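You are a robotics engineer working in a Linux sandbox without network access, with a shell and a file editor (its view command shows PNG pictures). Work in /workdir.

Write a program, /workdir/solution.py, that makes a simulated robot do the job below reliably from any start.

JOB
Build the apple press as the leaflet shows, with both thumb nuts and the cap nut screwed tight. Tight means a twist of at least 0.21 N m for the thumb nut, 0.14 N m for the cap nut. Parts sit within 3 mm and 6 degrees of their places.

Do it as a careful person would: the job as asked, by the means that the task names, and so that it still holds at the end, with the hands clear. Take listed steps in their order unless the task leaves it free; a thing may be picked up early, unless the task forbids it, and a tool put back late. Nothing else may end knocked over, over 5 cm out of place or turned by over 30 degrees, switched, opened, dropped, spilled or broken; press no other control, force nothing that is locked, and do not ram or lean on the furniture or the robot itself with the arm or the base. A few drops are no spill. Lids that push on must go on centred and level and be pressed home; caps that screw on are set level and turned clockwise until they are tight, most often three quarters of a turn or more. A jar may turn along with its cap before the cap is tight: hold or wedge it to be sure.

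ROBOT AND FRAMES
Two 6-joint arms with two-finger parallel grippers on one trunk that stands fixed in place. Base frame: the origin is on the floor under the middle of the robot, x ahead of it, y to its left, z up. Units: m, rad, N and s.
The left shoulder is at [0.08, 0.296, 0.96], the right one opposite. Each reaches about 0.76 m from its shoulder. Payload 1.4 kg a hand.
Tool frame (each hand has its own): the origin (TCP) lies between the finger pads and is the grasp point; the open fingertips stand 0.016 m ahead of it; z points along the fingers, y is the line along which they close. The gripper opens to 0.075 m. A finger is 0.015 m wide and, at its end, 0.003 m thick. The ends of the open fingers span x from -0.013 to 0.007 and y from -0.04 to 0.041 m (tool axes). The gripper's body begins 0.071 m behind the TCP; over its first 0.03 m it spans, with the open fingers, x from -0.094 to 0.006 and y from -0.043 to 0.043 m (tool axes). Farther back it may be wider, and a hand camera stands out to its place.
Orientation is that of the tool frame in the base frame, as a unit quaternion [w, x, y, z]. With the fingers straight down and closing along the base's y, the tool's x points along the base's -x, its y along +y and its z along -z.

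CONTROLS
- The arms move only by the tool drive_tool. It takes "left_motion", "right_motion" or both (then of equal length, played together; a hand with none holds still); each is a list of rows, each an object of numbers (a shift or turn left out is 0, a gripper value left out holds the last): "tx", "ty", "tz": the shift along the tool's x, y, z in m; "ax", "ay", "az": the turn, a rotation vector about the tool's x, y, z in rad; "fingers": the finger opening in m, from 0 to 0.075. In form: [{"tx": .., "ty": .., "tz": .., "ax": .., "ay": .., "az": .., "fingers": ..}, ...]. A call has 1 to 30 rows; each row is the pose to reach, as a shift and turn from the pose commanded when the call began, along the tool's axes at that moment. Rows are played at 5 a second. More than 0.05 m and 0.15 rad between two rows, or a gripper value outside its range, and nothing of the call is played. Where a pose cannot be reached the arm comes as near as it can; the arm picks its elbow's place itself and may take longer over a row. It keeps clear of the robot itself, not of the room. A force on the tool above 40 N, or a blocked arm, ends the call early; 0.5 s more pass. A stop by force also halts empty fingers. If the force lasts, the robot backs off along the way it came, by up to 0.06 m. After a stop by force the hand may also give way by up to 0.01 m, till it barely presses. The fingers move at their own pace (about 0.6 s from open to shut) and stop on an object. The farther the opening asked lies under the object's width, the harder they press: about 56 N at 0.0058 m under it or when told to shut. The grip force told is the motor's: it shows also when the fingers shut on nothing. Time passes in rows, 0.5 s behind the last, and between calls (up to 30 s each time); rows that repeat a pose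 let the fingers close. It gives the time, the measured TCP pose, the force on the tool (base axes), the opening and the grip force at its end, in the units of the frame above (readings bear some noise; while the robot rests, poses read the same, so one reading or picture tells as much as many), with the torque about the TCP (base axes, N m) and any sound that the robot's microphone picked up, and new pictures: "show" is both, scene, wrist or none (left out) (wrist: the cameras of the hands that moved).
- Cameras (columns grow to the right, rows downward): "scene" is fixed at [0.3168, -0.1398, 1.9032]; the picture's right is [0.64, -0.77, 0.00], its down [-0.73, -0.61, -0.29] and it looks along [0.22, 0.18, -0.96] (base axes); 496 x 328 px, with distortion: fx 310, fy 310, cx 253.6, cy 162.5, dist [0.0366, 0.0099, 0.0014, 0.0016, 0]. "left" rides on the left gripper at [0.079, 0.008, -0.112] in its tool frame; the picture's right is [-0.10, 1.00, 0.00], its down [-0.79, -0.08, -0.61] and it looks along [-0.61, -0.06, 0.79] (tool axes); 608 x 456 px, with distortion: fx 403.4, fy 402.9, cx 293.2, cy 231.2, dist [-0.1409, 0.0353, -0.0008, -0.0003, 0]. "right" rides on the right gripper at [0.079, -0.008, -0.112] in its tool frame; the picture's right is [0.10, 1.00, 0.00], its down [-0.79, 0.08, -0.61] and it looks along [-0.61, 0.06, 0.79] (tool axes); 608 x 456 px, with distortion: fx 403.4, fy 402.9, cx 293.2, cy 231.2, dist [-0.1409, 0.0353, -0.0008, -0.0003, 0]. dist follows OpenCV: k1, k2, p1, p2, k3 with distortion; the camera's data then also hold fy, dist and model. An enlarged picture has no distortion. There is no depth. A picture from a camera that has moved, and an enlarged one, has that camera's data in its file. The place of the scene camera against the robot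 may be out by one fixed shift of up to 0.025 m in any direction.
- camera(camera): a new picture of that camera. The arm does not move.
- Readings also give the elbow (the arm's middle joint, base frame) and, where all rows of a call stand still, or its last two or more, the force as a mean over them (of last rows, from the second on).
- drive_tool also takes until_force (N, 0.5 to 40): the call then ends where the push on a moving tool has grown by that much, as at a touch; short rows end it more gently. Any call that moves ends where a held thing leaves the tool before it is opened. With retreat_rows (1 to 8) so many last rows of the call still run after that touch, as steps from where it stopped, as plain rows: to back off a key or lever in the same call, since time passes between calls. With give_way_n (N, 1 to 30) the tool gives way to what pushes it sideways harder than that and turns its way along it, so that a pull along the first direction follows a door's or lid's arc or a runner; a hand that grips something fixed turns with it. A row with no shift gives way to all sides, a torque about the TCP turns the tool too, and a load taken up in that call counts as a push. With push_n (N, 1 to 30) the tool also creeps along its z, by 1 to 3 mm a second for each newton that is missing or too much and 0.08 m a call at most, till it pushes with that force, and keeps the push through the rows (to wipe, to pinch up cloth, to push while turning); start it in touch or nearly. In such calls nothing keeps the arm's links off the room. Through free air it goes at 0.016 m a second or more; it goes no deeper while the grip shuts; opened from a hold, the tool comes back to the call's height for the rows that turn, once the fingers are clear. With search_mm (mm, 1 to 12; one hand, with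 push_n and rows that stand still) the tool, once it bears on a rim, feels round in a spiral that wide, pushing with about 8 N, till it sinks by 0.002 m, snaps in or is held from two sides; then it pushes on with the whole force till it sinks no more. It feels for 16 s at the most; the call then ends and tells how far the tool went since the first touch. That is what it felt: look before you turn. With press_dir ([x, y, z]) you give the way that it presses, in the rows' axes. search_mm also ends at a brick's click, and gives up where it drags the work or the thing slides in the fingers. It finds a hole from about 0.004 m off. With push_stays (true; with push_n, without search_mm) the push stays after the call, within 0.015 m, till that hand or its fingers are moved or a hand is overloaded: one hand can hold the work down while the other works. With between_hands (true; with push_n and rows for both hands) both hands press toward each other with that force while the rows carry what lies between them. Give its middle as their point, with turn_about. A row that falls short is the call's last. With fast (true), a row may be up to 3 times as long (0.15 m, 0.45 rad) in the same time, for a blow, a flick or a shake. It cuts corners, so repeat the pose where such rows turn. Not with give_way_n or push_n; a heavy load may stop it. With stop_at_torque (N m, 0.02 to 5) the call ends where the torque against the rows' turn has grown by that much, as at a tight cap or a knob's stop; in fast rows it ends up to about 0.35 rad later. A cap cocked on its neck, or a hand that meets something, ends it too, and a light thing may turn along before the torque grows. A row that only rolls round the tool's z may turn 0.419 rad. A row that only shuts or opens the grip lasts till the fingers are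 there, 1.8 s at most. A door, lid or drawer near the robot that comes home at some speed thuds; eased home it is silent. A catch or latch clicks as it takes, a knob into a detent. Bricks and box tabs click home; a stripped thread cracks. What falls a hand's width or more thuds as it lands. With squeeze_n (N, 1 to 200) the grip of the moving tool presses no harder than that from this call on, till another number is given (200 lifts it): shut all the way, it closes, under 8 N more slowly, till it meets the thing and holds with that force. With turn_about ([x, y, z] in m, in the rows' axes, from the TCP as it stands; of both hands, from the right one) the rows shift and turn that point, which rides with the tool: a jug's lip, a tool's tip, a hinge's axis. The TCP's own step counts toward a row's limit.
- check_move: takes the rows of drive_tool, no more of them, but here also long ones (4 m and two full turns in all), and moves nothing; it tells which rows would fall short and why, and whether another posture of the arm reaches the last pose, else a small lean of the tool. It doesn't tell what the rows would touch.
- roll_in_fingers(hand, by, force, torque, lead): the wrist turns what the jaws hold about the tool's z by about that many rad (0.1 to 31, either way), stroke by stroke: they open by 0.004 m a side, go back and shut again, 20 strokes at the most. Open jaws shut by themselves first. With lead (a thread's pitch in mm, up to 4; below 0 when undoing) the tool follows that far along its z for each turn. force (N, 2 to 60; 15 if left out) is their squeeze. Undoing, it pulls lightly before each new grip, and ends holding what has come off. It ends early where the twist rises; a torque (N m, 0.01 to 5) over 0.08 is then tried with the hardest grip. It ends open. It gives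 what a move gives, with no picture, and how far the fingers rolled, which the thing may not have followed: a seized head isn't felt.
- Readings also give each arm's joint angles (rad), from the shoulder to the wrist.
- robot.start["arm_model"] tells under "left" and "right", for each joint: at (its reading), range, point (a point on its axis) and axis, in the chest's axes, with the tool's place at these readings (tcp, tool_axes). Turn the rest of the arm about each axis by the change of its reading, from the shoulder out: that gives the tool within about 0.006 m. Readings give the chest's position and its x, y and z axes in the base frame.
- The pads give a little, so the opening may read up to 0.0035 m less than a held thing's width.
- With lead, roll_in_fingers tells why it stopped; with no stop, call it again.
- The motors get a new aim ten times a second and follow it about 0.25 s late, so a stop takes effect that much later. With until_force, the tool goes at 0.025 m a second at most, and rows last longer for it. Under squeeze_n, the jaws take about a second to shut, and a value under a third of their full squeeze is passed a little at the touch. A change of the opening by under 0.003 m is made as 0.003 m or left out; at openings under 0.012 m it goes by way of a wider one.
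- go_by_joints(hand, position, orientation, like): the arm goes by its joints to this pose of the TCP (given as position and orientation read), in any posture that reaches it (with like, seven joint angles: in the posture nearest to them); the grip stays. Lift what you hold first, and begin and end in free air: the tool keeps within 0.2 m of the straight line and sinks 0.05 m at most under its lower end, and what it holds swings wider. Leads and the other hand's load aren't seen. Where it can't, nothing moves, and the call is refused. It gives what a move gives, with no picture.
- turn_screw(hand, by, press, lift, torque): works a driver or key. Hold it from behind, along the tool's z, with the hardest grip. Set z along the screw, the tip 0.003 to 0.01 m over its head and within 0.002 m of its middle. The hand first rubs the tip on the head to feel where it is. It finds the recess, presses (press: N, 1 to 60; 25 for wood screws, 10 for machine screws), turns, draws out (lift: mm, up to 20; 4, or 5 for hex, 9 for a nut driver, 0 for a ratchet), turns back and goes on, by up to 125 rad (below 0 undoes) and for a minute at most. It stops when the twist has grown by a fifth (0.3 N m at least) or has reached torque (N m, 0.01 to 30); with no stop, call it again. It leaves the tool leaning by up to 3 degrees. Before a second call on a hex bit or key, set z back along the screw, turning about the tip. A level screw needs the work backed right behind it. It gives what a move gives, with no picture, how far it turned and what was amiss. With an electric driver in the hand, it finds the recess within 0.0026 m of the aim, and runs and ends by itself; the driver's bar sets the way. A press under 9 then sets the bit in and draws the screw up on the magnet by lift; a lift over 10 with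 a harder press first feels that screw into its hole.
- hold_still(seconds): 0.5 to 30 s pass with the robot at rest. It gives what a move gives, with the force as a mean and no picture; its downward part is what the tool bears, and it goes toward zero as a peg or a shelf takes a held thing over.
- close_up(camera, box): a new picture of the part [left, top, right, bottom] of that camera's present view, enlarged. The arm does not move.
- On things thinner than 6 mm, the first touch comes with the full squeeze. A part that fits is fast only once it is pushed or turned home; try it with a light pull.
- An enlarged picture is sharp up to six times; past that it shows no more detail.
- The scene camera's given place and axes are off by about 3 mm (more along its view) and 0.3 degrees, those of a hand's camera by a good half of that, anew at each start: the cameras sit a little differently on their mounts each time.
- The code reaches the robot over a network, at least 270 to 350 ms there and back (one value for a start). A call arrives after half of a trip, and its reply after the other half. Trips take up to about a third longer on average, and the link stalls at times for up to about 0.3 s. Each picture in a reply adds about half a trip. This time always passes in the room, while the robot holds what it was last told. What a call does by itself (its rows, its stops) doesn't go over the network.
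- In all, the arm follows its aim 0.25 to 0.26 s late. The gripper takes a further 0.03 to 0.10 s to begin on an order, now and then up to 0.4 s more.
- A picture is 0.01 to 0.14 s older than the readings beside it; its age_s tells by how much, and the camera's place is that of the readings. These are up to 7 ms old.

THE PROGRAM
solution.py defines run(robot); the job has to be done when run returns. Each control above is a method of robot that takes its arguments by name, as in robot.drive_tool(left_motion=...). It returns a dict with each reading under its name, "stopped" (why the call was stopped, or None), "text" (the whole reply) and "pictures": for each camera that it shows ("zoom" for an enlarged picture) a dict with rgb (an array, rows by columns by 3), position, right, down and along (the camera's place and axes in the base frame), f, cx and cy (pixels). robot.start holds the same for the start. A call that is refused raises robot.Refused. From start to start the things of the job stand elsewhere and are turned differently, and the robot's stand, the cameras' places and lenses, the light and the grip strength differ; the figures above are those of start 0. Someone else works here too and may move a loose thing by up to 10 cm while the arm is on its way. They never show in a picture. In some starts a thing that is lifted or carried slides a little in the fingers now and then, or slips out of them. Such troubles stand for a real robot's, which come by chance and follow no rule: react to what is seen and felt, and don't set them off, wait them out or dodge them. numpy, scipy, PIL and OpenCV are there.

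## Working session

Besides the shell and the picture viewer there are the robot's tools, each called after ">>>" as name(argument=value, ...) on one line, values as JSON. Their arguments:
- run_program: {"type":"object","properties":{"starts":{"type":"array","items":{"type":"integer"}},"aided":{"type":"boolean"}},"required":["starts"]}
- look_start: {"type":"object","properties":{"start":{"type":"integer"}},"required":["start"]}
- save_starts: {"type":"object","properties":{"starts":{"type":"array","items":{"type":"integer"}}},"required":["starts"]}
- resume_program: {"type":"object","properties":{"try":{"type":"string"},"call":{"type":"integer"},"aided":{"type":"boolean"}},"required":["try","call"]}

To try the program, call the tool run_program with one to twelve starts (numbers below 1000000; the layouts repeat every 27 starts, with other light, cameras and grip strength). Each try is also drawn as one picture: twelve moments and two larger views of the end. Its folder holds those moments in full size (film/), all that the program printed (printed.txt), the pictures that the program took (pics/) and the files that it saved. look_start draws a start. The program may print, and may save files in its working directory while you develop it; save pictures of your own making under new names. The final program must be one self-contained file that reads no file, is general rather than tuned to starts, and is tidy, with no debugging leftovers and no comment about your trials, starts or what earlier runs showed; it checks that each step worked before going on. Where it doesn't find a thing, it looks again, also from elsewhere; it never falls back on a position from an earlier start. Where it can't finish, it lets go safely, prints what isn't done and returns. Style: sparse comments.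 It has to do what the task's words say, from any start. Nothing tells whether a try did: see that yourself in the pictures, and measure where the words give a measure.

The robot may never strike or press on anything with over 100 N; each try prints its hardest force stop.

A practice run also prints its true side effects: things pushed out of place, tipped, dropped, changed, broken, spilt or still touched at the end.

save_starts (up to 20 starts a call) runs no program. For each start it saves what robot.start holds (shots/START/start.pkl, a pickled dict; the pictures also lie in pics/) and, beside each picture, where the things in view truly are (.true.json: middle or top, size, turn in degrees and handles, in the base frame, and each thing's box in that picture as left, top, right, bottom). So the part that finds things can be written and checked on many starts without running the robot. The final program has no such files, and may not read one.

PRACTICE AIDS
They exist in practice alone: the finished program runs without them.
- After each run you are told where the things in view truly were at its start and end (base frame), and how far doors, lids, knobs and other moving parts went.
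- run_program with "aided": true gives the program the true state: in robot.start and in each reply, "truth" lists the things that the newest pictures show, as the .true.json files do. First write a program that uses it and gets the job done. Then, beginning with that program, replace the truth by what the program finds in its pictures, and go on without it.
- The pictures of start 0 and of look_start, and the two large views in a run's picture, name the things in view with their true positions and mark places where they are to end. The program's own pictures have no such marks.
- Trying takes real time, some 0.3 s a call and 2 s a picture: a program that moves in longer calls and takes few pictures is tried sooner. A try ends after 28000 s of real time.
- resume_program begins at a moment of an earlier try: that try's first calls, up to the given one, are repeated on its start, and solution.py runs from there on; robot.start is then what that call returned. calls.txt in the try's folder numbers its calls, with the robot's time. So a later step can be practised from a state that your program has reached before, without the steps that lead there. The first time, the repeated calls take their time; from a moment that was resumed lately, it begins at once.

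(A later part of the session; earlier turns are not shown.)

```bash
cd /workdir; cat src/h_find.py
```

```text
# ---------------------------------------------------------------- finding the parts

RATTLE = {'stand': (0.15, 0.02, 0.01, 0.05), 'stave': (0.2, 0.05, 0.8, 0.3), 'hoop': (1, 0.1, 0.1, 0.5),
          'wheel': (0.3, 0.1, 0.3, 4)}


class Kind:
    """A sort of part: the heights and yaws by which it is sought, where it may lie, and its tint."""

    def __init__(self, name, shape, levels=(), yaws=(0,), area=None, tint=None, mass=0.0, foot=0.0, sunk=16.3):
        self.rattle = spread(*RATTLE.get(name, (0.3, 0.1, 0.1, 0.3)))
        self.name, self.shape, self.area, self.tint, self.mass = name, shape, area, tint, mass
        self.levels, self.yaws, self.foot = np.array(levels) * MM, np.array(yaws) * DEG, foot * MM
        self.sunk, self.flips = sunk * MM, np.ptp(shape.corners[:, 2]) > shape.radius / 2


def loaded_rack():
    s = rack_shape()
    stave = stave_shape()
    s.lines, s.circles = list(s.lines), []
    for x, y in SLOTS:
        s.lines += list(stave.lines + [x, y, 10 * MM])
        s.hulls += [H + [x, y, 10 * MM] for H in stave.hulls]
    return s.done()


LEFT, RIGHT = (0.27, 0.87, 0.0, 0.52), (0.27, 0.85, -0.61, 0.08)
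GREY, WARM, RED = (-0.4, 0.3), (0.1, 3), (0.4, 3)
STAND = Kind('stand', stand_shape(), (53.5, 61.2, 47.6), range(-135, -44, 6), (0.4, 0.78, -0.2, 0.2))
FULL_RACK = Kind('rack', loaded_rack(), (10, 104.5, 116.3), range(-135, -44, 3), LEFT, WARM)
BEAM = Kind('beam', beam_shape(), (0, 16.9), range(-180, 0, 3), LEFT, RED, 0.52, 51.7, 31)
RING = Kind('ring', ring_shape(), (20,), range(0, 45, 5), RIGHT, GREY, 0.18)
HOOP = Kind('hoop', hoop_shape(), (0, 25.6), range(0, 45, 5), RIGHT, GREY, 0.1)
PLATE = Kind('plate', plate_shape(), (14.1, 68.9), [0], RIGHT, WARM, 0.1)
WHEEL = Kind('wheel', wheel_shape(), (6.8, 9.95, 12.6), range(0, 90, 9), RIGHT, GREY, 0.15)
NUT = Kind('thumb nut', nut_shape(), (17,), [0], RIGHT, WARM, 0.04)
CAP = Kind('cap nut', cap_shape(), (6.1, 16.2, 20.2), [0], RIGHT, GREY, 0.04)
STAVE = Kind('stave', stave_shape(), mass=0.04, foot=10)
RACK, REST = Kind('rack', rack_shape()), Kind('rest', rest_shape())


def proposals(view, kind, area, count, mask):
    """Likely poses on the table, found in the picture as if seen from straight above."""
    cell = (1.2 if kind.shape.radius < 0.03 else 2) * MM
    P, D, _ = kind.shape.outline(UP * 100, 2.5 * cell)
    pad = int(norm(P[:, :2]).max() / cell) + 2
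    nx, ny = int((area[1] - area[0]) / cell), int((area[3] - area[2]) / cell)
    x, y = np.meshgrid(area[0] + np.arange(-pad, nx + pad) * cell, area[2] + np.arange(-pad, ny + pad) * cell)
    score, total = np.zeros((len(kind.yaws), ny, nx), np.float32), 0
    for z in kind.levels:
        maps = view.from_above(x, y, TABLE + kind.foot + z, mask)
        i = np.flatnonzero((np.abs(P[:, 2] - z) < 0.6 * MM) & (np.abs(D[:, 2]) < 0.1))
        i = i[::len(i) // 110 + 1]
        total += len(i)
        for layer, yaw in zip(score, kind.yaws):
            cells = np.round(turned(P[i, :2], yaw) / cell).astype(int) + pad
            for (u, v), k in zip(cells, direction_bins(turned(D[i, :2], yaw + np.pi / 2))):
                layer += maps[k, v:v + ny, u:u + nx]
    best, found = score.max(0) / total, []
    while len(found) < count and best.max() > 0.07:
        v, u = np.unravel_index(best.argmax(), best.shape)
        found.append(flat(area[0] + u * cell, area[2] + v * cell, TABLE + kind.foot, kind.yaws[score[:, v, u].argmax()]))
        note('  proposal', kind.name, round(float(best.max()), 2), found[-1][:2, 3])  # dev
        cv2.circle(best, (int(u), int(v)), int(0.012 / cell), -1e3, -1)
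    return found


class Heap:
    """The surroundings of a spot, in which a fallen part may lie in any attitude and on anything."""
    STEP = 0.008

    def __init__(self, world, view, shape, spot, reach, mask):
        self.shape, self.eye = shape, view.camera.T[:3, 3] - [*spot, 0]
        self.cell = max(min(shape.radius / 25, 2.2 * MM), reach / 85)
        self.pad = int(shape.radius / self.cell) + 8
        n = int(reach / self.cell) + self.pad
        self.x, self.y = np.meshgrid(*(centre + np.arange(-n, n + 1) * self.cell for centre in spot))
        self.window = self.shifted(np.arange(self.x.size).reshape(self.x.shape), 0, 0)
        P = np.vstack([apply(body.T, body.shape.skin(3 * MM)) for body in world.bodies]) - [*spot, TABLE]
        P = P[np.abs(P[:, :2]).max(1) < n * self.cell]
        heights = np.zeros(self.x.shape, np.float32)
        np.maximum.at(heights, tuple(n + self.cells(P).T[::-1]), P[:, 2])
        self.heights = cv2.morphologyEx(heights, cv2.MORPH_CLOSE, np.ones((int(4 * MM / self.cell) // 2 * 2 + 3,) * 2))
        levels = np.arange(0, heights.max() + 2 * shape.radius + 2 * self.STEP, self.STEP)
        self.maps = np.concatenate([np.int8(100 * view.from_above(self.x, self.y, TABLE + z, mask)).ravel() for z in levels])

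    def cells(self, P):
        return np.clip(np.round(P[:, :2] / self.cell), -1e4, 1e4).astype(int)

    def shifted(self, grid, u, v):
        return grid[self.pad + v:len(grid) - self.pad + v, self.pad + u:len(grid) - self.pad + u]

    def best(self, R):
        """The score and pose of the best place for an attitude."""
        T = self.shape.lying(R)
        skin = apply(T, self.shape.skin(7 * MM))
        skin, rest = skin[::len(skin) // 100 + 1], np.zeros(self.window.shape, np.float32)
        for (u, v), z in zip(self.cells(skin), (skin[:, 2] - TABLE).tolist()):
            np.maximum(rest, self.shifted(self.heights, u, v) - z, rest)
        eye = apply(inv(T), self.eye)
        P, D, _ = self.shape.outline(eye, self.shape.radius / 8)
        seen = ~self.shape.hides(P, eye)
        P, D = apply(T, P[seen]), D[seen] @ R.T
        rays, levels = (P - self.eye) / (P - self.eye)[:, 2:], np.round((P[:, 2] - TABLE) / self.STEP).astype(int)
        distinct = np.unique(self.cells(P - rays * P[:, 2:]) // 2 @ [1, 1 << 16], return_index=True)[1]
        bins = direction_bins(turned((D - rays * D[:, 2:])[:, :2], np.pi / 2))
        cells = self.cells(P + rays * (TABLE + levels * self.STEP - P[:, 2])[:, None])
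        # Edges that all run one way prove little, so each direction counts by its square root.
        distinct = distinct[np.argsort(bins[distinct], kind='stable')]
        density = np.minimum(2.2 / np.sqrt(np.bincount(bins[distinct])[bins[distinct]]), 1)
        offsets = ((8 * levels + bins) * self.x.size + cells @ [1, len(self.x)])[distinct[thinned(density)]]
        starts = self.window + np.round(rest / self.STEP).astype(int) * 8 * self.x.size + offsets.min()
        score = np.zeros(starts.shape, np.int16)
        for offset in offsets - offsets.min():
            score += self.maps[offset:].take(starts)
        k = score.argmax()
        place = [self.x.flat[self.window.flat[k]], self.y.flat[self.window.flat[k]], rest.flat[k]]
        return score.flat[k], moved(T, place)

    def proposals(self, flips):
        """Likely poses, from random attitudes and then from ones near the best."""
        chance, found = np.random.default_rng(0), []
        while len(found) < 600:
            R = self.shape.toppled(from_quaternion(chance.normal(size=4)))
            if flips or R[2, 2] > 0.3:
                found.append(self.best(turn(chance.normal(size=3) * chance.choice([0, 0, 0.15, 0.45])) @ R))
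        for jitter in (0.15, 0.08, 0.05):
            found += [self.best(turn(chance.normal(size=3) * jitter) @ T[:3, :3]) for T in self.leaders(found) * 10]
        return self.leaders(found)

    def leaders(self, found):
        kept = []
        for _, T in sorted(found, key=lambda entry: -entry[0]):
            near = [K for K in kept if norm(apply(K, self.shape.centre) - apply(T, self.shape.centre)) < 0.025]
            if len(kept) < 10 and len(near) < 5 and all(K[:3, 2] @ T[:3, 2] < 0.95 for K in near):
                kept.append(T)
        return kept


def warmth(match):
    """How much redder than blue a matched thing is, compared with the picture as a whole."""
    view, P = match.view, match.shape.skin(4 * MM)
    P = P[::len(P) // 400 + 1]
    C = apply(match.T, P[~match.shape.hides(P, inv(match.T)[:3, 3], -0.5 * MM)])
    around = apply(match.T, level(ngon(1.3 * norm(P[:, :2]).max() + 0.008, 40), P[:, 2].min()))
    tints = []
    for points in (C, around):
        uv = np.clip(view.pixels(points[~match.screens(points)]), 0, view.size - 1).astype(int)
        colours = np.log(view.rgb[uv[:, 1], uv[:, 0]] + 4.0)
        tints.append(np.median(colours[:, 0] - colours[:, 2]) if len(uv) else 0)
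    return tints[0] - tints[1]


class Finder:
    def __init__(self, world, eyes):
        self.world, self.eyes = world, eyes
        self.probe = Body(world, 'probe', None, None, pose(), np.zeros((6, 6)))

    def add(self, kind, parent, T, S):
        body = Body(self.world, kind.name, kind.shape, parent, T, S)
        body.kind, body.mass, body.mouths = kind, kind.mass, [kind.sunk]
        self.world.bodies.append(body)
        return body

    def unexplained(self, view):
        """A mask of the pixels that show none of the things already known."""
        mask = np.ones(view.size[::-1], np.uint8)
        for body in self.world.bodies + [arm.hand for arm in self.world.arms]:
            T = inv(view.camera.T) @ body.T
            for C in [apply(T, H) for H in body.shape.hulls]:
                if C[:, 2].min() > 0.01:
                    cv2.fillConvexPoly(mask, cv2.convexHull(np.int32(view.pixels(C))), 0)
        return cv2.erode(mask, np.ones((5, 5)), borderValue=0)

    def unclaimed(self, view):
        """A mask of the pixels that lie on no edge of the things already known."""
        mask = np.ones(view.size[::-1], np.uint8)
        for body in self.world.bodies + [arm.hand for arm in self.world.arms]:
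            T = inv(view.camera.T) @ body.T
            P = body.shape.outline(inv(T)[:3, 3], 1.5 * MM)[0]
            C = apply(T, P[~body.shape.hides(P, inv(T)[:3, 3])])
            uv = view.pixels(C[~self.world.screens(view.camera, body)(C)])
            u, v = np.round(uv[view.inside(uv)]).astype(int).T
            mask[v, u] = 0
        return cv2.erode(mask, np.ones((3, 3)))

    def spot(self, view, kind, area=None):
        """Seeks a part in a view and checks it in an enlarged picture; gives its pose and covariance."""
        probe = self.probe
        probe.name, probe.shape = kind.name + '?', kind.shape
        S = spread(4, 0.3 + 20 * kind.foot, 0.05, 3 if len(kind.yaws) > 1 else 0.01)
        for T in proposals(view, kind, area or kind.area, 3, self.unexplained(view)):
            probe.put(None, T, S)
            match = self.world.match(view, probe)
            probe.put(None, grounded(view.camera.T @ match.T, T[2, 3]), S)
            if match.quality < 0.52 or match.share < 0.55 or not self.stands_free(probe):
                continue
            match = self.world.match(self.eyes.shoot(view.camera, corners(probe), 25), probe)
            note('  check', kind.name, f'q={match.quality:.2f} s={match.surprise:.1f} share={match.share:.2f}', match.count >= 12 and round(warmth(match), 2))  # dev
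            if match.quality > 0.6 and match.surprise < 6 and (not kind.tint or kind.tint[0] < warmth(match) < kind.tint[1]):
                return grounded(view.camera.T @ match.T, T[2, 3]), S, match.view
        return None

    def stands_free(self, probe):
        P = apply(probe.T, probe.shape.skin(7 * MM))
        return all(body.shape.distance(apply(inv(body.T), P), np.zeros(len(P)), 0.01) > -3 * MM
                   and norm(body.T[:3, 3] - probe.T[:3, 3]) > 0.018
                   for body in self.world.bodies if body.kind is not REST)

    def discover(self, view, kind):
        found = self.spot(view, kind)
        if found:
            body = self.add(kind, None, *found[:2])
            self.world.observe(found[2], body)
            return body
        return None

    def rediscover(self, view, body, area):
        found = len(body.kind.levels) and self.spot(view, body.kind, area)
        if found:
            body.put(None, *found[:2])
            body.mouths = [body.kind.sunk]
            self.world.observe(found[2], body)
        return bool(found)

    def refine(self, view, T):
        for S in (spread(3, 3, 6, 6), spread(1.5, 2, 3, 3)):
            self.probe.put(None, T, self.probe.shape.doubt(T, S))
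            match = self.world.match(view, self.probe)
            T = view.camera.T @ match.T
        self.probe.rel = T
        return match

    def sift(self, view, kind, spot, reach):
        """The fits of a fallen part round a spot, the most convincing first."""
        poses = Heap(self.world, view, kind.shape, spot, reach, self.unclaimed(view)).proposals(kind.flips)
        matches = [match for match in (self.refine(view, T) for T in poses) if match.quality > 0.5 and match.share > 0.25]
        note('  sift', [(round(m.quality, 2), m.count, round(tilt_of(view.camera.T @ m.T) / DEG)) for m in matches])  # dev
        return sorted(matches, key=lambda match: (0.5 - match.quality) * np.sqrt(match.count))

    def rummage(self, view, body, spot, reach):
        """Seeks a fallen part, and makes out in enlarged pictures how it lies."""
        probe, camera, searched = self.probe, view.camera, []
        probe.name, probe.shape = body.name + '?', body.shape
        for T in [camera.T @ match.T for match in self.sift(view, body.kind, spot, reach)]:
            middle, probe.rel = apply(T, body.shape.centre), T
            if len(searched) > 2 or any(norm(middle - other) < 0.02 for other in searched):
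                continue
            searched.append(middle)
            zoom = self.eyes.shoot(camera, corners(probe), 30)
            for match in self.sift(zoom, body.kind, middle[:2], 0.02)[:1]:
                probe.rel = camera.T @ match.T
                note('  check', body.name, f'q={match.quality:.2f} share={match.share:.2f}', self.stands_free(probe), mmdeg(probe.T), round(tilt_of(probe.T) / DEG))  # dev
                if match.quality > 0.62 + 4 / match.count and self.stands_free(probe):
                    self.settle(body, probe.T)
                    return self.world.observe(zoom, body).good
        return False

    def settle(self, body, T):
        """Takes a fallen part to lie flat on the table if it nearly does."""
        shape = body.shape
        flush = shape.lying(shape.toppled(T[:3, :3]), apply(T, shape.centre)[:2])
        if norm(apply(flush, shape.corners) - apply(T, shape.corners)).max() < 0.008:
            body.put(None, flush, shape.doubt(flush, spread(5, 0.4, 0.7, 4)))
        else:
            body.put(None, T, shape.doubt(T, spread(4, 4, 4, 4)))
        body.mouths = [body.kind.sunk]

    def recognise(self, camera, body, parent, T):
        """Whether a part lies about at a given pose."""
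        probe, S = self.probe, spread(3, 2, 2, 3)
        probe.name, probe.shape = body.name + '?', body.shape
        probe.put(parent, T, S)
        view = self.eyes.shoot(camera, corners(probe), 40)
        match = self.world.match(view, probe)
        note('  recognise', body.name, f'q={match.quality:.2f} s={match.surprise:.1f} share={match.share:.2f}')  # dev
        if match.share < 0.12 or match.quality < 0.6 + 4 / max(match.count, 1) or match.surprise > 5:
            return False
        body.put(parent, T, S)
        return self.world.observe(view, body).good


def grounded(T, z):
    return flat(T[0, 3], T[1, 3], z, yaw_of(T))
```

```bash
cd /workdir; cat src/i_plan.py
```

```text
# ---------------------------------------------------------------- choosing grips

PAD = np.array([-1, 0, 7]) * MM
PITCHES = np.arange(10, 72, 7.5) * DEG
STANDOFF = 0.035


class Grip:
    """A way to hold a part: the pads' middle in its frame (mm), the hand's lean and the width."""

    def __init__(self, point, heading, pitch, width, spare, cost=0.0, round=False, slack=4):
        self.point, self.heading, self.pitch, self.round = np.array(point) * MM, heading, pitch, round
        self.T = leaning(self.point, heading, pitch) @ pose(p=-PAD)
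        self.width, self.opening, self.loose = width * MM, (width + 2 * spare) * MM, max(width + 2 * slack, 12.5) * MM
        self.cost = cost + ((pitch - 20 * DEG) / (35 * DEG)) ** 2

    def leant(self, pitch, back):
        """The same hold from another side, and less deep."""
        grip = copy(self)
        grip.pitch, grip.cost = pitch, 2 + back / (6 * MM)
        grip.T = leaning(self.point, self.heading, pitch) @ pose(p=-PAD - back * UP)
        grip.point = apply(grip.T, PAD)
        return grip


def wall_grips(radius, z, width):
    return [Grip((*ngon(radius, 8)[k], z), k * np.pi / 4 + side * np.pi / 2, pitch, width, 9)
            for k in range(8) for side in (-1, 1) for pitch in PITCHES]


def far_grips(radius, z, width):
    """Shallow holds on the ends of a wall, also askew to it, that serve only to drag a part."""
    return [Grip((*turned(np.array([radius, -side * 0.25 * radius]), k * np.pi / 4), z + 2),
                 k * np.pi / 4 + side * (90 + skew) * DEG, pitch, width, 10 + abs(skew) / 3, (skew / 25) ** 2)
            for k, side, skew, pitch in product(range(8), (-1, 1), (0, 22, -22, 45, -45), PITCHES[5:8])]


def round_grips(z, width, spare, count=24, phase=0.0):
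    return [Grip((0, 0, z), phase + k * 2 * np.pi / count, pitch, width, spare, round=True)
            for k in range(count) for pitch in PITCHES]


def stave_grips():
    grips = []
    for k, pitch in product(range(4), PITCHES):
        ahead = np.array([np.cos(k * np.pi / 2), np.sin(k * np.pi / 2)])
        ways = ((0, 87, 14, 0), (5, 87, 14, 0.2), (0, 104, 7, 0.8)) if k % 2 else ((0, 93, 34.8, 0), (0, 101, 34.8, 0.5))
        grips += [Grip((*(shift * ahead), z), k * np.pi / 2, pitch, width, 6, cost, slack=2.5)
                  for shift, z, width, cost in ways]
    return grips


def all_round(grips, body):
    """The holds from whichever side a fallen part offers them."""
    holds = {(*grip.point, grip.heading): grip for grip in grips}.values()
    least = min(abs((body.T @ hold.T)[2, 1]) for hold in holds)
    grips = [hold.leant(pitch, back * MM) for hold in holds if abs((body.T @ hold.T)[2, 1]) < least + 0.12
             for pitch, back in product(np.arange(-170, 180, 7.5) * DEG, (0, 3.5, 6.5))]
    return [grip for grip in grips if (body.T @ grip.T)[2, 2] < -0.55]


def lift(body):
    return body.mouths[0] + 0.014


def strain(arm, T, rise):
    """How awkward a pose and the one above it are for the arm; infinite if out of reach."""
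    q, room = arm.solve(T)
    if room > 0.08:
        room = min(room, arm.solve(moved(T, rise * UP))[1] + 0.04)
    if room < 0.08:
        return np.inf
    return 3 * max(1 - room / 0.5, 0) ** 2 + ((q[4] - np.pi / 2) / 1.1) ** 2 + (q[5] / 2.2) ** 2


def crowding(arm, T, rise, opening, body):
    """How near the open hand comes to other things at a pose and above it."""
    gap = 1.0
    for height in (0, rise / 3, rise):
        gap = min(gap, arm.clearance(arm.solve(moved(T, height * UP))[0], opening, [body], 6 * MM, held=()))
        if gap < 0.8 * MM:
            return np.inf
    return 4 * (1 - gap / (6 * MM)) ** 2


class Task:
    """Where a part goes, in its parent's frame, and how: heights over the seat are in mm."""

    def __init__(self, arm, bodies, grips, parent, seats, mouths, release=0.0, force=0.0, marks=(),
                 leeway=(0.9, 2, 2.5), centred=False, play=spread(0.6, 1, 1, 1), hover=12):
        self.arm, self.bodies, self.grips, self.parent, self.seats = arm, bodies, grips, parent, seats
        self.mouths, self.release, self.force = np.array(mouths) * MM, release * MM, force
        self.entry, self.hover = self.mouths[0], hover * MM
        self.marks, self.play, self.centred = list(marks), play, centred
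        self.leeway = np.sqrt(np.diag(spread(leeway[0], 1, *leeway[1:])))

    def frame(self):
        return self.parent.T if self.parent else pose()

    def over(self, height):
        """Where the part waits above a height, without leaving a mouth that it has passed."""
        return min([height + self.hover] + [mouth - 0.005 for mouth in self.mouths if mouth > height])

    def choices(self, grip):
        return [(0.0, seat) for seat in self.seats]

    def dislike(self, body, grip):
        """Grips like those that have failed on this part are put last."""
        return sum(1.0 * (grip.pitch == old.pitch) + 1.0 * (grip.heading == old.heading) for old in body.tried)

    def placings(self, grip, G):
        for cost, seat in self.choices(grip):
            T = self.frame() @ flat(z=self.release) @ seat @ G
            cost += strain(self.arm, T, self.entry - self.release + 0.02)
            if cost < np.inf:
                yield cost, seat, T

    def feasible(self, limit=np.inf):
        self.cost, self.choice = self.search()
        return self.cost < limit

    def plan(self):
        if not self.feasible():
            raise Setback(f'no grip for the {self.bodies[0].name}')
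        return self.choice

    def search(self):
        """The best part, grip and seat, by the ease of both picking and placing."""
        arm, options, picks, places = self.arm, [], {}, {}
        for grip in self.grips:
            costs = [(strain(arm, body.T @ grip.T, max(lift(body), STANDOFF)) + self.dislike(body, grip), body)
                     for body in self.bodies]
            costs = [c for c in costs if c[0] < np.inf]
            for i, (cost, seat, T) in enumerate(self.placings(grip, grip.T) if costs else ()):
                options += [(grip.cost + cost + pick, body, grip, seat, i, T) for pick, body in costs]
        best = np.inf, None
        for cost, body, grip, seat, i, T in sorted(options, key=lambda option: option[0]):
            if cost >= best[0]:
                break
            if (body, grip) not in picks:
                P = apply(grip.T, hand(grip.loose).skin(4 * MM))
                fits = body.shape.distance(P, np.zeros(len(P)), 2 * MM) > 0.8 * MM
                picks[body, grip] = crowding(arm, body.T @ grip.T, STANDOFF, grip.opening, body) if fits else np.inf
            cost += picks[body, grip]
            if cost < best[0]:
                if (grip, i) not in places:
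                    places[grip, i] = crowding(arm, T, self.entry - self.release + 0.015, grip.loose, body)
                if cost + places[grip, i] < best[0]:
                    best = cost + places[grip, i], (body, grip, seat)
        return best


class StaveTask(Task):
    def dislike(self, body, grip):
        """The far ones go first, since only the near ones can be had from the side."""
        nearness = 0.55 - norm((body.T[:3, 3] - self.arm.linkage.foot)[:2])
        return super().dislike(body, grip) + 25 * nearness * (len(self.bodies) > 1)


class TipTask(Task):
    """Lays a fallen part on one of some spots: upright if it can stand, and else across the arm's way."""

    def choices(self, grip):
        body = self.bodies[0]
        attitudes = [(leaning((0, 0, 0), 0, pitch * DEG) @ inv(grip.T))[:3, :3] for pitch in range(-35, 51, 5)]
        attitudes = sorted(((abs(tilt_of(R) - np.pi / 2 * bool(body.kind.foot)), R) for R in attitudes), key=lambda a: a[0])
        for (miss, R), spot, aside in product(attitudes[:3:2], self.seats, np.array([-80, -45, 0, 45, 80]) * DEG):
            seat = body.shape.lying(turn((self.arm.bearing(np.r_[spot, 0]) + aside) * UP) @ R, spot)
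            yield 6 * miss + 2.5 * np.cos(aside) * np.sin(tilt_of(R)), seat


class ScrewTask(Task):
    """The hand is set down at the start of the longest stroke that it can make round the stud."""

    def __init__(self, *args, thread, torque, **options):
        super().__init__(*args, leeway=(0.8, 2, 12), **options)
        self.thread, self.torque, self.strokes = thread * MM, torque, {}

    @property
    def stud(self):
        return (self.frame() @ self.seats[0])[:3, 3]

    def tool(self, grip, heading, height=0.0):
        return leaning(self.stud + (grip.point[2] + height) * UP, heading, grip.pitch) @ pose(p=-PAD)

    def stroke(self, grip):
        """The headings between which the hand is free to turn."""
        arm = self.arm
        if (arm, grip.pitch) not in self.strokes:
            def free(heading):
                T = self.tool(grip, heading)
                return (strain(arm, T, self.entry + STANDOFF) < 3.5
                        and arm.clearance(arm.solve(T)[0], grip.loose, self.bodies, 0.011, held=()) > 1.5 * MM
                        and arm.clearance(arm.solve(moved(T, 0.012 * UP))[0], grip.loose, self.bodies, 0.011, held=()) > 0.009)
            headings = arm.bearing(self.stud) + np.arange(-65, 66, 10) * DEG
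            good = np.flatnonzero([free(heading) for heading in headings])
            run = max(np.split(good, np.flatnonzero(np.diff(good) > 1) + 1), key=len)
            self.strokes[arm, grip.pitch] = headings[run[[-1, 0]]] if len(run) > 4 else None
        return self.strokes[arm, grip.pitch]

    def turning_grip(self):
        """Settles on the arm and the lean that make the longest strokes."""
        options, present = [], self.arm
        for self.arm, grip in product(present.world.arms, self.grips[:len(PITCHES) - 1]):
            if self.stroke(grip) is not None:
                first, last = self.stroke(grip)
                effort = sum(strain(self.arm, self.tool(grip, heading), STANDOFF) for heading in (first, last))
                cost = 0.5 * grip.cost + (grip.pitch > 60 * DEG) + 0.15 * effort + 8 / (first - last) + 0.3 * (self.arm is not present)
                options.append((cost, self.arm, grip))
        if not options:
            raise Setback(f'no room to turn the {self.bodies[0].name}')
        _, self.arm, grip = min(options, key=lambda option: option[0])
        return grip

    def choices(self, grip):
        if self.stroke(grip) is None:
            return []
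        first, last = self.stroke(grip)
        seat = self.frame() @ self.seats[0]
        return [(2.5 / (first - last), self.seats[0] @ flat(yaw=first - grip.heading - yaw_of(seat)))]


SPOUT = np.array([0, -103, 44])


def trail(start, goal):
    """The stand's poses while its spout is drawn straight to the goal; it follows like a trailer."""
    spout, tail = apply(start, SPOUT * MM)[:2], apply(start, np.array([0, 0.13, 0]))[:2]
    length, poses = norm(spout - tail), []
    for point in np.linspace(spout, goal, int(norm(goal - spout) / 0.012) + 2):
        back = (tail - point) / norm(tail - point)
        tail = point + length * back
        poses.append(flat(*(point - SPOUT[1] * MM * back), TABLE, np.arctan2(-back[0], back[1])))
    return poses


def remoteness(T):
    """How badly a place suits the work on the stand."""
    return (max(T[0, 3] - 0.495, 0) / 0.03) ** 2 + (T[1, 3] / 0.035) ** 2 + (wrap(yaw_of(T) + 86 * DEG) / (18 * DEG)) ** 2


def gaps_along(body, poses):
    """How near a part comes to the other things at each of these poses."""
    skin, others = body.shape.skin(9 * MM), [other for other in body.world.bodies if other is not body]
    return [min(other.shape.distance(apply(inv(other.T) @ T, skin), np.zeros(len(skin)), 0.025) for other in others)
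            for T in poses]


def plan_haul(world, stand):
    """The arm, grip and path that bring the stand nearest to where both arms work well."""
    best = remoteness(stand.T) - 1.0, None
    paths = [trail(stand.T, np.array(goal)) for goal in product(np.arange(0.39, 0.52, 0.01), np.arange(-0.06, 0.065, 0.015))]
    for poses in sorted(paths, key=lambda poses: remoteness(poses[-1])):
        cost = remoteness(poses[-1])
        if cost >= best[0]:
            break
        gaps = gaps_along(stand, poses[::-2] + poses[:1])
        if min(gaps) < min(0.012, gaps[-1] - MM):
            continue
        cost += 1.5 * (1 - gaps[0] / 0.025) ** 2
        for arm, pitch in product(world.arms, PITCHES[2:5]):
            grip = Grip(SPOUT, np.pi / 2, pitch, 27, 7)
            total = cost + 0.1 * grip.cost + 0.3 * max(strain(arm, T @ grip.T, STANDOFF) for T in (poses[0], poses[-1]))
            if total < best[0] and all(arm.clearance(arm.solve(T @ grip.T)[0], grip.opening, [stand], 0.012) > 0.01
                                       for T in poses[::-2]):
                best = total, (arm, grip, poses)
    return best[1]


def plan_drag(arm, body, grips):
    """The grip and the free path by which an arm draws a part toward itself."""
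    ahead, best = arm.bearing(body.T[:3, 3]), (np.inf, None)
    for grip in grips:
        cost = grip.cost + strain(arm, body.T @ grip.T, STANDOFF)
        if cost < best[0]:
            cost += crowding(arm, body.T @ grip.T, STANDOFF, grip.opening, body)
            best = (cost, grip) if cost < best[0] else best
    grip, best = best[1], (0.0, None)
    for aside, length in product(np.arange(-60, 61, 15) * DEG, (0.03, 0.05, 0.07)) if grip else ():
        poses = [moved(body.T, -step * flat(yaw=ahead + aside)[:3, 0]) for step in np.linspace(0, length, 6)]
        gaps = gaps_along(body, poses)
        worth = length * np.cos(aside) + gaps[-1]
        if worth > best[0] and min(gaps) > min(0.008, gaps[0] - MM) and all(
                arm.clearance(arm.solve(T @ grip.T)[0], grip.opening, [body], 0.01) > 0.003 for T in poses[1:]):
            best = worth, (arm, grip, poses)
    return best[1]
```

```bash
cd /workdir; cat src/j_handle.py src/j_screw.py
```

```text
# ---------------------------------------------------------------- handling

BITE = 3.5 * MM
IN_PLACE = 2.4 * MM
CENTRED = 2 * MM
AIMS = [pose()] * 3 + [flat(x, y) for x, y in ngon(1.4 * MM, 4)[[0, 2, 1, 3]]] + [pose()] * 2
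SECOND_LOOKS = (2, 7)
LOOSE = spread(2, 0.5, 0.7, 2)


class Handler:
    """Picks parts up and sets them in, guided by the cameras."""

    def __init__(self, world, eyes):
        self.world, self.eyes = world, eyes

    def confirm(self, arm, body):
        bodies = [body.parent, body] if body.parent else [body]
        if not self.eyes.look(arm.camera, bodies, corners(body), 30)[-1].good:
            raise Lost(body)

    def reach(self, arm, body, grip):
        arm.make_room([body.T @ grip.T, moved(body.T @ grip.T, 0.08 * UP)])
        arm.travel(moved(body.T @ grip.T, STANDOFF * UP), grip.opening)
        self.confirm(arm, body)
        if norm((body.T @ grip.T - arm.T)[:2, 3]) > 2 * MM:
            arm.glide(moved(body.T @ grip.T, 0.7 * STANDOFF * UP), 0.25)
            self.confirm(arm, body)
        goal = body.T @ grip.T
        arm.glide(moved(goal, MM * UP), 0.25)
        for _ in range(3):
            note('reach miss', ((arm.T - goal)[:3, 3] / MM).round(1), mmdeg(inv(goal) @ arm.T)[3:])  # dev
            if norm((goal - arm.T)[:3, 3]) < 2.5 * MM:
                return
            arm.steer(goal[:3, 3])
        if norm((goal - arm.T)[:3, 3]) > 4 * MM:
            arm.rise(STANDOFF)
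            raise Setback(f'the fingers met something at the {body.name}')

    def close(self, arm, grip):
        reply = arm.grip(0)
        note('closed', round(arm.width / MM, 1), 'of', grip.width / MM, reply[arm.side + '_grasp_force'])  # dev
        return abs(arm.width - grip.width + 1.5 * MM) < 3.5 * MM

    def take(self, arm, body, grip):
        body.tried.append(grip)
        self.reach(arm, body, grip)
        G = flat(*grip.point, grip.heading)
        pads = inv(grip.T) @ G
        askew = log(inv(arm.T @ pads) @ body.T @ G)
        if not self.close(arm, grip):
            arm.grip(grip.opening)
            arm.rise(STANDOFF)
            raise Lost(body)
        A = adjoint(G)
        arm.origin = Task(arm, [body], [grip], body.parent, [body.nominal], np.array(body.mouths) / MM, force=2,
                          marks=[body.parent] if body.parent else [], play=LOOSE)
        body.haunts = [(body.parent, body.nominal)]
        body.put(arm, pads @ exp(askew * [1, 0, 1, 0, 1, grip.round]) @ inv(G),
                 A @ spread((1.5, 0.35), 1.5, (0.8, 2), 0.5 + 1.5 * grip.round) @ A.T)
        arm.slide = A @ spread((1, 0.03), 1, (0.1, 1.5), 0.05 + 0.5 * grip.round) @ A.T
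        arm.held, arm.gripped = body, arm.width
        arm.rise(lift(body))

    def error(self, task, body, seat):
        """The part's offset from its seat, in the seat's frame."""
        return log(inv(task.frame() @ seat) @ body.T)

    def aim(self, task, body, seat, height):
        return task.frame() @ flat(z=height) @ seat @ inv(body.rel)

    def views(self, task, body, seat):
        points = np.vstack([corners(body), apply(task.frame() @ seat, level(ngon(0.03, 8), 0))])
        return [self.eyes.shoot(arm.camera, points, 25) for arm in (task.arm.other, task.arm)]

    def watch(self, task, body, seat):
        """Measures the part against its seat with both hand cameras; tells whether it was seen."""
        views = self.views(task, body, seat)
        for view in views:
            self.eyes.register(view, task.marks)
        seen = [self.world.observe(view, body).good for view in views]
        T, A = body.relative(task.parent)  # dev
        note('  error', mmdeg(inv(seat) @ T), 'sd', np.sqrt(np.diag(A @ self.world.P @ A.T)) / np.r_[[MM] * 3, [DEG] * 3])  # dev
        return any(seen)

    def track(self, task, body, seat, doubt):
        """Finds the part in the hand, where it may have slid."""
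        for share in (doubt, 25):
            body.loosen(share * task.arm.slide)
            if self.watch(task, body, seat):
                return
        raise Setback(f'the {body.name} cannot be made out in the hand')

    @staticmethod
    def jolted(task):
        for mark in task.marks:
            mark.loosen(mark.kind.rattle)

    def lower(self, task, body, seat, height, force, speed=0.2):
        arm = task.arm
        path = arm.line(self.aim(task, body, seat, height), speed)
        path = np.vstack([path, path[-1:]])
        reply = arm.push(path, np.outer(np.linspace(0, 1, len(path) + 1)[1:] ** 2, -force * UP), body.rel[:3, 3])
        note('  lowered to', round(height / MM, 1), force, mmdeg(exp(self.error(task, body, seat))), reply[arm.side + '_contact_force'])  # dev
        return self.error(task, body, seat)[2]

    def arc(self, task, body, seat, height, q=None):
        """Where the shoulder alone would bring the part at a height: its turn, the miss, and the joints' bearing on it."""
        arm, goal = task.arm, inv(task.frame() @ flat(z=height) @ seat)
        q = start = arm.angles if q is None else q

        def miss(q):
            return log(goal @ arm.place(q) @ body.rel)

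        for _ in range(2):
            J = np.array([miss(q + 1e-4 * unit) - miss(q) for unit in np.eye(6)]).T / 1e-4
            q = q - SHOULDER * miss(q)[2] / J[2, 1]
        return q - start, miss(q), J - np.outer(J[:, 1], J[2]) / J[2, 1]

    def hover(self, task, body, seat, height):
        arm = task.arm
        arm.anchor()
        q = arm.solve(self.aim(task, body, seat, height))[0]
        q += self.arc(task, body, seat, task.over(height), q)[0]
        arm.follow(arm.timed([arm.angles, q], 0.3))
        if height == task.entry and norm((arm.place(q) - arm.T)[:3, 3]) > 0.013:
            note('  hooked', (arm.place(q) - arm.T)[:3, 3] / MM)  # dev
            arm.rise(0.025)
            arm.follow(arm.timed([arm.angles, q], 0.3))
        arm.relax()

    def trim(self, task, body, seat, height):
        """Nudges as few joints as will do until the shoulder's arc meets the seat; tells how far it was off."""
        arm, first = task.arm, None
        for count in range(10):
            _, miss, J = self.arc(task, body, seat, height)
            note('  trim', mmdeg(exp(miss)), 'at', round((self.error(task, body, seat)[2] - height) / MM, 1))  # dev
            miss, J = miss / task.leeway, J / task.leeway[:, None]
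            first = norm(miss) if first is None else first
            if norm(miss) < 1 + 0.15 * max(count - 4, 0):
                break
            best = np.inf, None
            for pick in product((0, 1), (0,), (0, 1), (0, 1), (0, 1), (0, 1)):
                if any(pick):
                    A = J * pick
                    step = np.linalg.solve(A.T @ A + 30 * np.eye(6), -A.T @ miss) * pick
                    score = norm(miss + A @ step) ** 2 + 0.15 * ((A * SCATTER) ** 2).sum()
                    best = min(best, (score, step), key=lambda choice: choice[0])
            rise = self.arc(task, body, seat, task.over(height), arm.angles + best[1])[0]
            step = best[1] + rise * (abs(rise[1]) > task.over(height) - height)
            before = arm.angles  # dev
            arm.nudge(step)
            note('    nudge', (step * 1000).round(1), ((arm.angles - before) * 1000).round(1))  # dev
        return first

    def swing(self, task, body, seat, height, force=0.0):
        """Lowers the part by the shoulder alone, the only move that keeps to its path."""
        arm = task.arm
        lead = SHOULDER * arm.give(arm.angles, -force * UP, body.rel[:3, 3])
        arm.nudge(self.arc(task, body, seat, height)[0], lead)
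        note('  swung to', round(height / MM, 1), force, mmdeg(exp(self.error(task, body, seat))))  # dev
        return self.error(task, body, seat)[2]

    def line_up(self, task, body, seat, height):
        self.hover(task, body, seat, height)
        for doubt in (1, 0):
            if height in task.mouths:
                self.track(task, body, seat, doubt)
            else:
                body.loosen(doubt * task.arm.slide)
                self.watch(task, body, seat)
            if self.trim(task, body, seat, height) < 3:
                break

    def approach(self, task, body, seat, *later):
        arm = task.arm
        arm.make_room([*later] + [self.aim(task, body, seat, height) for height in (task.release, task.entry + 0.05)])
        above = self.aim(task, body, seat, task.entry + 1.7 * task.hover)
        arm.travel(moved(above, self.way_out(arm, above)))
        body.haunts.append((task.parent, seat))
        self.take_stock(task, body, seat, later)

    def take_stock(self, task, body, seat, later=(), elsewhere=False):
        """Brings the idle hand's camera to the seat and measures everything afresh."""
        arm, mouth = task.arm, task.frame() @ flat(z=task.entry) @ seat
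        rim = level(1.1 * body.shape.corners[body.shape.corners[:, 2] < 1.5 * MM, :2], MM)
        stand_by(arm.other, np.vstack([apply(mouth, rim), apply(mouth, rim + 0.012 * UP), apply(body.T, rim)]),
                 [arm.solve(T)[0] for T in (self.aim(task, body, seat, task.release), *later)], elsewhere)
        self.jolted(task)
        self.track(task, body, seat, 4)

    def enter(self, task, body, seat, mouth):
        """Brings the part past a height at which it can catch."""
        for k, aim in enumerate(AIMS):
            if k in SECOND_LOOKS:
                self.take_stock(task, body, seat, elsewhere=True)
            placing = task, body, seat @ aim
            self.line_up(*placing, mouth)
            depth = mouth - self.swing(*placing, mouth - 0.008, 0.5)
            if 0.4 * BITE < depth < BITE:
                depth = mouth - self.swing(*placing, mouth - 0.009, 1)
            self.jolted(task)
            if depth > BITE:
                return
            self.swing(*placing, task.over(mouth))
        raise Setback(f'the {body.name} does not go in')

    @staticmethod
    def way_out(arm, T):
        """The shortest free, straight way from a pose to where the part has room to be a little off."""
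        least = min(arm.clearance(arm.solve(T)[0]) - 1.5 * MM, 5 * MM)
        ways = [UP] + [np.r_[way, rise] for rise in (0.9, 0.4) for way in ngon(np.sqrt(1 - rise ** 2), 12)]
        best = 0.0, 0 * UP
        for length in np.arange(0, 0.15, 0.01):
            for way in ways[:1 if length == 0 else None]:
                q, room = arm.solve(moved(T, length * way))
                gap = arm.clearance(q, cap=0.013) if room > 0.04 else -1
                if gap > 0.012:
                    return length * way
                if gap < least:
                    ways = [other for other in ways if other is not way]
                elif gap > best[0] + MM:
                    best = gap, length * way
        return best[1]

    def press_home(self, task, body, seat):
        placing, home = (task, body, seat, task.release), 1.5 * task.release + 3 * MM
        if not task.centred and self.lower(*placing, task.force) < home:
            return
        for more in (0, 3, 6):
            self.line_up(*placing)
            if self.swing(*placing, task.force + more) < home:
                return
        raise Setback(f'the {body.name} jams')

    def let_go(self, task, body, grip, seat):
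        arm = task.arm
        arm.relax()
        arm.held = None
        body.put(task.parent, seat, task.play)
        body.mouths = task.mouths
        arm.grip(grip.loose)
        self.jolted(task)
        arm.rise(min(task.entry - task.release + 0.015, 0.045), 0.25)

    def misfit(self, task, body, seat):
        """How far the released part is from its seat, as a share of what may pass."""
        for k, doubt in enumerate((task.play, task.play, spread(3, 5, 4, 4))):
            if k == 1:
                go_and_see(task.arm, apply(task.frame() @ seat, body.shape.centre), 0.28, 40)
            body.put(task.parent, seat, doubt)
            if self.watch(task, body, seat):
                error = self.error(task, body, seat)
                return max(norm(error[:3]) / (CENTRED if task.centred else IN_PLACE), norm(error[3:]) / (4.5 * DEG))
        raise Lost(body)

    def install(self, task, body, grip, seat):
        self.approach(task, body, seat)
        for mouth in task.mouths:
            self.enter(task, body, seat, mouth)
        self.press_home(task, body, seat)
        self.let_go(task, body, grip, seat)

    def fit(self, task):
        """Sets a part in, and does it over while it sits badly and can be gripped again."""
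        body = task.bodies[0]
        for tries_left in (3, 2, 1, 0):
            if body.parent is task.parent:
                misfit = self.misfit(task, body, body.nominal)
                (tell if misfit > 0.7 else note)('  placed', body.name, mmdeg(inv(body.nominal) @ body.rel))  # dev
                if misfit < 1 or not tries_left or not task.feasible():
                    break
            body, grip, seat = task.plan()
            note('plan', task.arm.side, body.name, f'cost {task.cost:.1f} pitch {grip.pitch / DEG:.0f} width {grip.width / MM}', grip.point)  # dev
            task.bodies = [body]
            self.take(task.arm, body, grip)
            self.install(task, body, grip, seat)
        if misfit > 2:
            raise Setback(f'the {body.name} does not sit in its place')
        body.seat = body.nominal

    def straighten(self, task):
        """Turns a seated part back into line without lifting it."""
        arm, (body, grip, seat) = task.arm, task.plan()
        self.reach(arm, body, grip)
        if self.close(arm, grip):
            arm.glide(task.frame() @ seat @ inv(body.T) @ arm.T, 0.2)
            arm.relax()
            body.put(task.parent, seat, task.play)
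        arm.grip(grip.opening)
        arm.rise(STANDOFF)

    def set_down(self, task, body, grip, seat):
        if task.parent:
            return self.install(task, body, grip, seat)
        task.arm.travel(self.aim(task, body, seat, task.entry + 0.01))
        self.lower(task, body, seat, 0, task.force)
        return self.let_go(task, body, grip, seat)

    def carry(self, task):
        body, grip, seat = task.plan()
        note('carry', body.name, f'cost {task.cost:.1f} pitch {grip.pitch / DEG:.0f}', mmdeg(seat))  # dev
        self.take(task.arm, body, grip)
        self.set_down(task, body, grip, seat)
        body.tried.clear()

    def empty(self, arm):
        """Puts back what the hand holds, or opens it if it grips something fixed."""
        arm.anchor()
        if arm.held:
            task = arm.origin
            if arm.clearance(arm.angles) < 5 * MM:
                arm.rise(0.04)
            self.set_down(task, arm.held, task.grips[0], task.seats[0])
        elif arm.shut:
            arm.grip(min(arm.width + 0.012, OPEN))

    def lay_down(self, arm, spot):
        """Lets go of a part on the table, however it hangs in the hand."""
        body = arm.held
        drop = np.r_[spot - apply(body.T, body.shape.centre)[:2], TABLE - corners(body)[:, 2].min()]
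        goal = moved(arm.T, drop)
        arm.travel(moved(goal, STANDOFF * UP))
        arm.push(arm.line(goal, 0.2), -2 * UP, PAD)
        arm.relax()
        body.attach(None)
        arm.held = None
        arm.grip(min(arm.width + 0.015, OPEN))
        arm.rise(STANDOFF)

    def haul(self, body, force, arm, grip, poses):
        self.reach(arm, body, grip)
        if self.close(arm, grip):
            shift = arm.T[:3, 3] - (poses[0] @ grip.T)[:3, 3]
            path = arm.timed([arm.solve(moved(T @ grip.T, shift))[0] for T in poses], 0.3)
            path = np.vstack([[arm.angles] * 2, path, path[-1:], path[-1:]])
            way = (poses[-1] @ grip.T - poses[0] @ grip.T)[:3, 3]
            share = np.interp(np.arange(len(path)), [-1, 2, len(path) - 4, len(path) - 1], [0, 1, 1, 0])
            reply = arm.push(path, np.outer(share, force * way / norm(way)), PAD)
            note('hauled', mmdeg(inv(poses[-1] @ grip.T) @ arm.T), reply[arm.side + '_contact_force'])  # dev
            arm.relax()
            body.put(None, moved(poses[-1], (arm.T - poses[-1] @ grip.T)[:3, 3] * [1, 1, 0]), spread(8, 0.3, 0.05, 5))
        arm.grip(grip.opening)
        arm.rise(STANDOFF)


# ---------------------------------------------------------------- screwing

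class Screwing:
    """Puts a nut on its stud and turns it home, stroke by stroke, with a leaning hand."""

    def __init__(self, handler, task, grip):
        self.handler, self.task, self.grip = handler, task, grip
        self.arm, self.nut, self.seat = task.arm, task.bodies[0], task.seats[0]
        self.first, self.last = task.stroke(grip)
        self.span, self.wide = self.first - self.last, grip.width + 0.028
        self.poses = [task.tool(grip, heading) for heading in np.linspace(self.first, self.last, 4)]
        note('screw', self.arm.side, self.nut.name, f'pitch {self.grip.pitch / DEG:.0f}', self.first / DEG, self.last / DEG)  # dev

    def twist(self, speed, **options):
        """Turns the hand, as it stands, clockwise round the stud; tells how far it got."""
        arm, stud, start = self.arm, self.task.stud, self.arm.T
        path = [arm.solve(flat(*stud, -a) @ flat(*-stud) @ start)[0] for a in np.linspace(0, self.span, 14)]
        reply = arm.push(arm.timed(path, speed), -2 * UP, PAD, hold=1, fast=True, **options)
        note('  twist', round(self.span / DEG), round(yaw_of(start @ inv(arm.T)) / DEG), reply['stopped'], reply[arm.side + '_wrist_torque'])  # dev
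        return yaw_of(start @ inv(arm.T)), reply['stopped'] or ''

    def sweep(self, start, end, heights, speed):
        headings, heights = np.linspace(start, end, 11), np.interp(np.arange(11), [0, 2, 8, 10], heights)
        return self.arm.timed([self.arm.solve(self.task.tool(self.grip, a, z))[0] for a, z in zip(headings, heights)], speed)

    def way_back(self, start, height):
        return self.sweep(start, self.first, height + np.array([0, 8, 8, 0]) * MM, 2.2)

    def regrip(self):
        """Opens the fingers and takes them back to where a stroke begins."""
        arm = self.arm
        arm.grip(self.wide)
        arm.anchor()
        arm.follow(self.way_back(self.first + yaw_of(arm.T @ inv(self.poses[0])), 0), hold=1, fast=True)
        if not self.ready(0):
            self.back_out()

    def ready(self, height):
        miss = (self.arm.T - self.task.tool(self.grip, self.first, height))[:3, 3]
        note('  ready', round(height / MM, 1), (miss / MM).round(1), self.arm.width)  # dev
        return norm(miss) < 0.012 and self.arm.width > self.wide - 0.008

    def back_out(self):
        """Draws the fingers back the way they point, so that they hook under nothing."""
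        arm = self.arm
        arm.grip(max(arm.width + 0.008, 12.5 * MM))
        arm.anchor()
        arm.glide(arm.T @ pose(p=(0, 0, -0.04)))
        raise Setback(f'the fingers have lost the {self.nut.name}')

    def suppose(self, height, doubt):
        """Takes the nut to be on its stud at about this height."""
        yaw = -yaw_of(self.task.frame() @ self.seat)
        self.nut.put(self.task.parent, self.seat @ flat(z=height, yaw=yaw), spread(0.3, doubt, 0.3, 0.01))

    def gauge(self, height, doubt):
        """Measures how far the nut stands over its seat."""
        handler, world, placing = self.handler, self.handler.world, (self.task, self.nut, self.seat)
        self.arm.relax()
        handler.jolted(self.task)
        self.suppose(height, doubt)
        views = handler.views(*placing)
        if any([world.observe(view, self.nut).good for view in views]):
            for view, mark in product(views, self.task.marks):
                world.observe(view, mark)
        elif not handler.watch(*placing):
            raise Lost(self.nut)
        return handler.error(*placing)[2]

    def catch(self, seat):
        """Sets the nut on, gives it one stroke, and tries with a light pull whether the thread has it."""
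        handler, task, arm = self.handler, self.task, self.arm
        handler.take(arm, self.nut, self.grip)
        handler.approach(task, self.nut, seat, *self.poses)
        for k, aim in enumerate(AIMS):
            if k in SECOND_LOOKS:
                handler.take_stock(task, self.nut, seat, self.poses, elsewhere=True)
            placing = task, self.nut, seat @ aim
            handler.line_up(*placing, task.entry)
            handler.swing(*placing, task.entry - 0.006, 1)
            self.twist(1.6)
            if handler.swing(*placing, task.entry + 0.009) < task.entry + 0.003:
                return handler.let_go(task, self.nut, self.grip, flat(z=task.entry - MM) @ self.seat)
            arm.glide(handler.aim(*placing, task.entry + 0.02), 1)
        raise Setback(f'the {self.nut.name} does not catch its thread')

    def spin(self, height):
        """One quick stroke and back, from open fingers to open fingers."""
        arm = self.arm
        forth, back = self.sweep(self.first, self.last, [height] * 4, 2.4), self.way_back(self.last, height)
        forth = [arm.command] + arm.commands(arm.angles, forth, arm.leads(forth, -1 * UP, PAD))
        back = forth[-1:] + arm.commands(arm.solve(self.task.tool(self.grip, self.last, height))[0], back)
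        if not arm.send(forth, 0, fast=True)['stopped'] and not arm.send(back + back[-1:], self.wide, fast=True)['stopped']:
            if self.ready(height):
                return
        self.back_out()

    def tighten(self):
        """Turns till the twist stops the hand, and stops it again early in the next stroke."""
        snug = False
        for _ in range(int(10 * np.pi / self.span)):
            if not self.handler.close(self.arm, self.grip):
                self.back_out()
            angle, stop = self.twist(1.2 if snug else 2, stop_at_torque=self.task.torque + 0.14)
            if snug and 'torque' in stop and angle < 0.27 * self.span + 5 * DEG:
                return
            if self.arm.width < self.grip.width / 2:
                self.back_out()
            snug = 'torque' in stop
            self.regrip()
        if not snug:
            raise Setback(f'the {self.nut.name} does not get tight')

    def drive(self):
        arm, task, grip = self.arm, self.task, self.grip
        height = self.handler.error(task, self.nut, self.seat)[2]
        self.suppose(height, 1.5)
        arm.make_room(self.poses)
        self.handler.reach(arm, self.nut, Grip(grip.point / MM, self.first, grip.pitch, grip.width / MM, 9))
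        height = self.handler.error(task, self.nut, self.seat)[2]
        for _ in range(3):
            height = self.gauge(height, 1.2)
            note('  height', round(height / MM, 2))  # dev
            if height < 1.5 * task.thread:
                break
            for height in np.arange(height, 0.7 * task.thread, -task.thread * self.span / (2 * np.pi)):
                self.spin(height)
            arm.forget(0.9)
        self.tighten()
        arm.grip(self.wide)
        arm.rise(0.025)
        if self.gauge(0.5 * MM, 1.5) > IN_PLACE:
            raise Setback(f'the {self.nut.name} is stuck above its seat')
        self.nut.seat = self.seat
```

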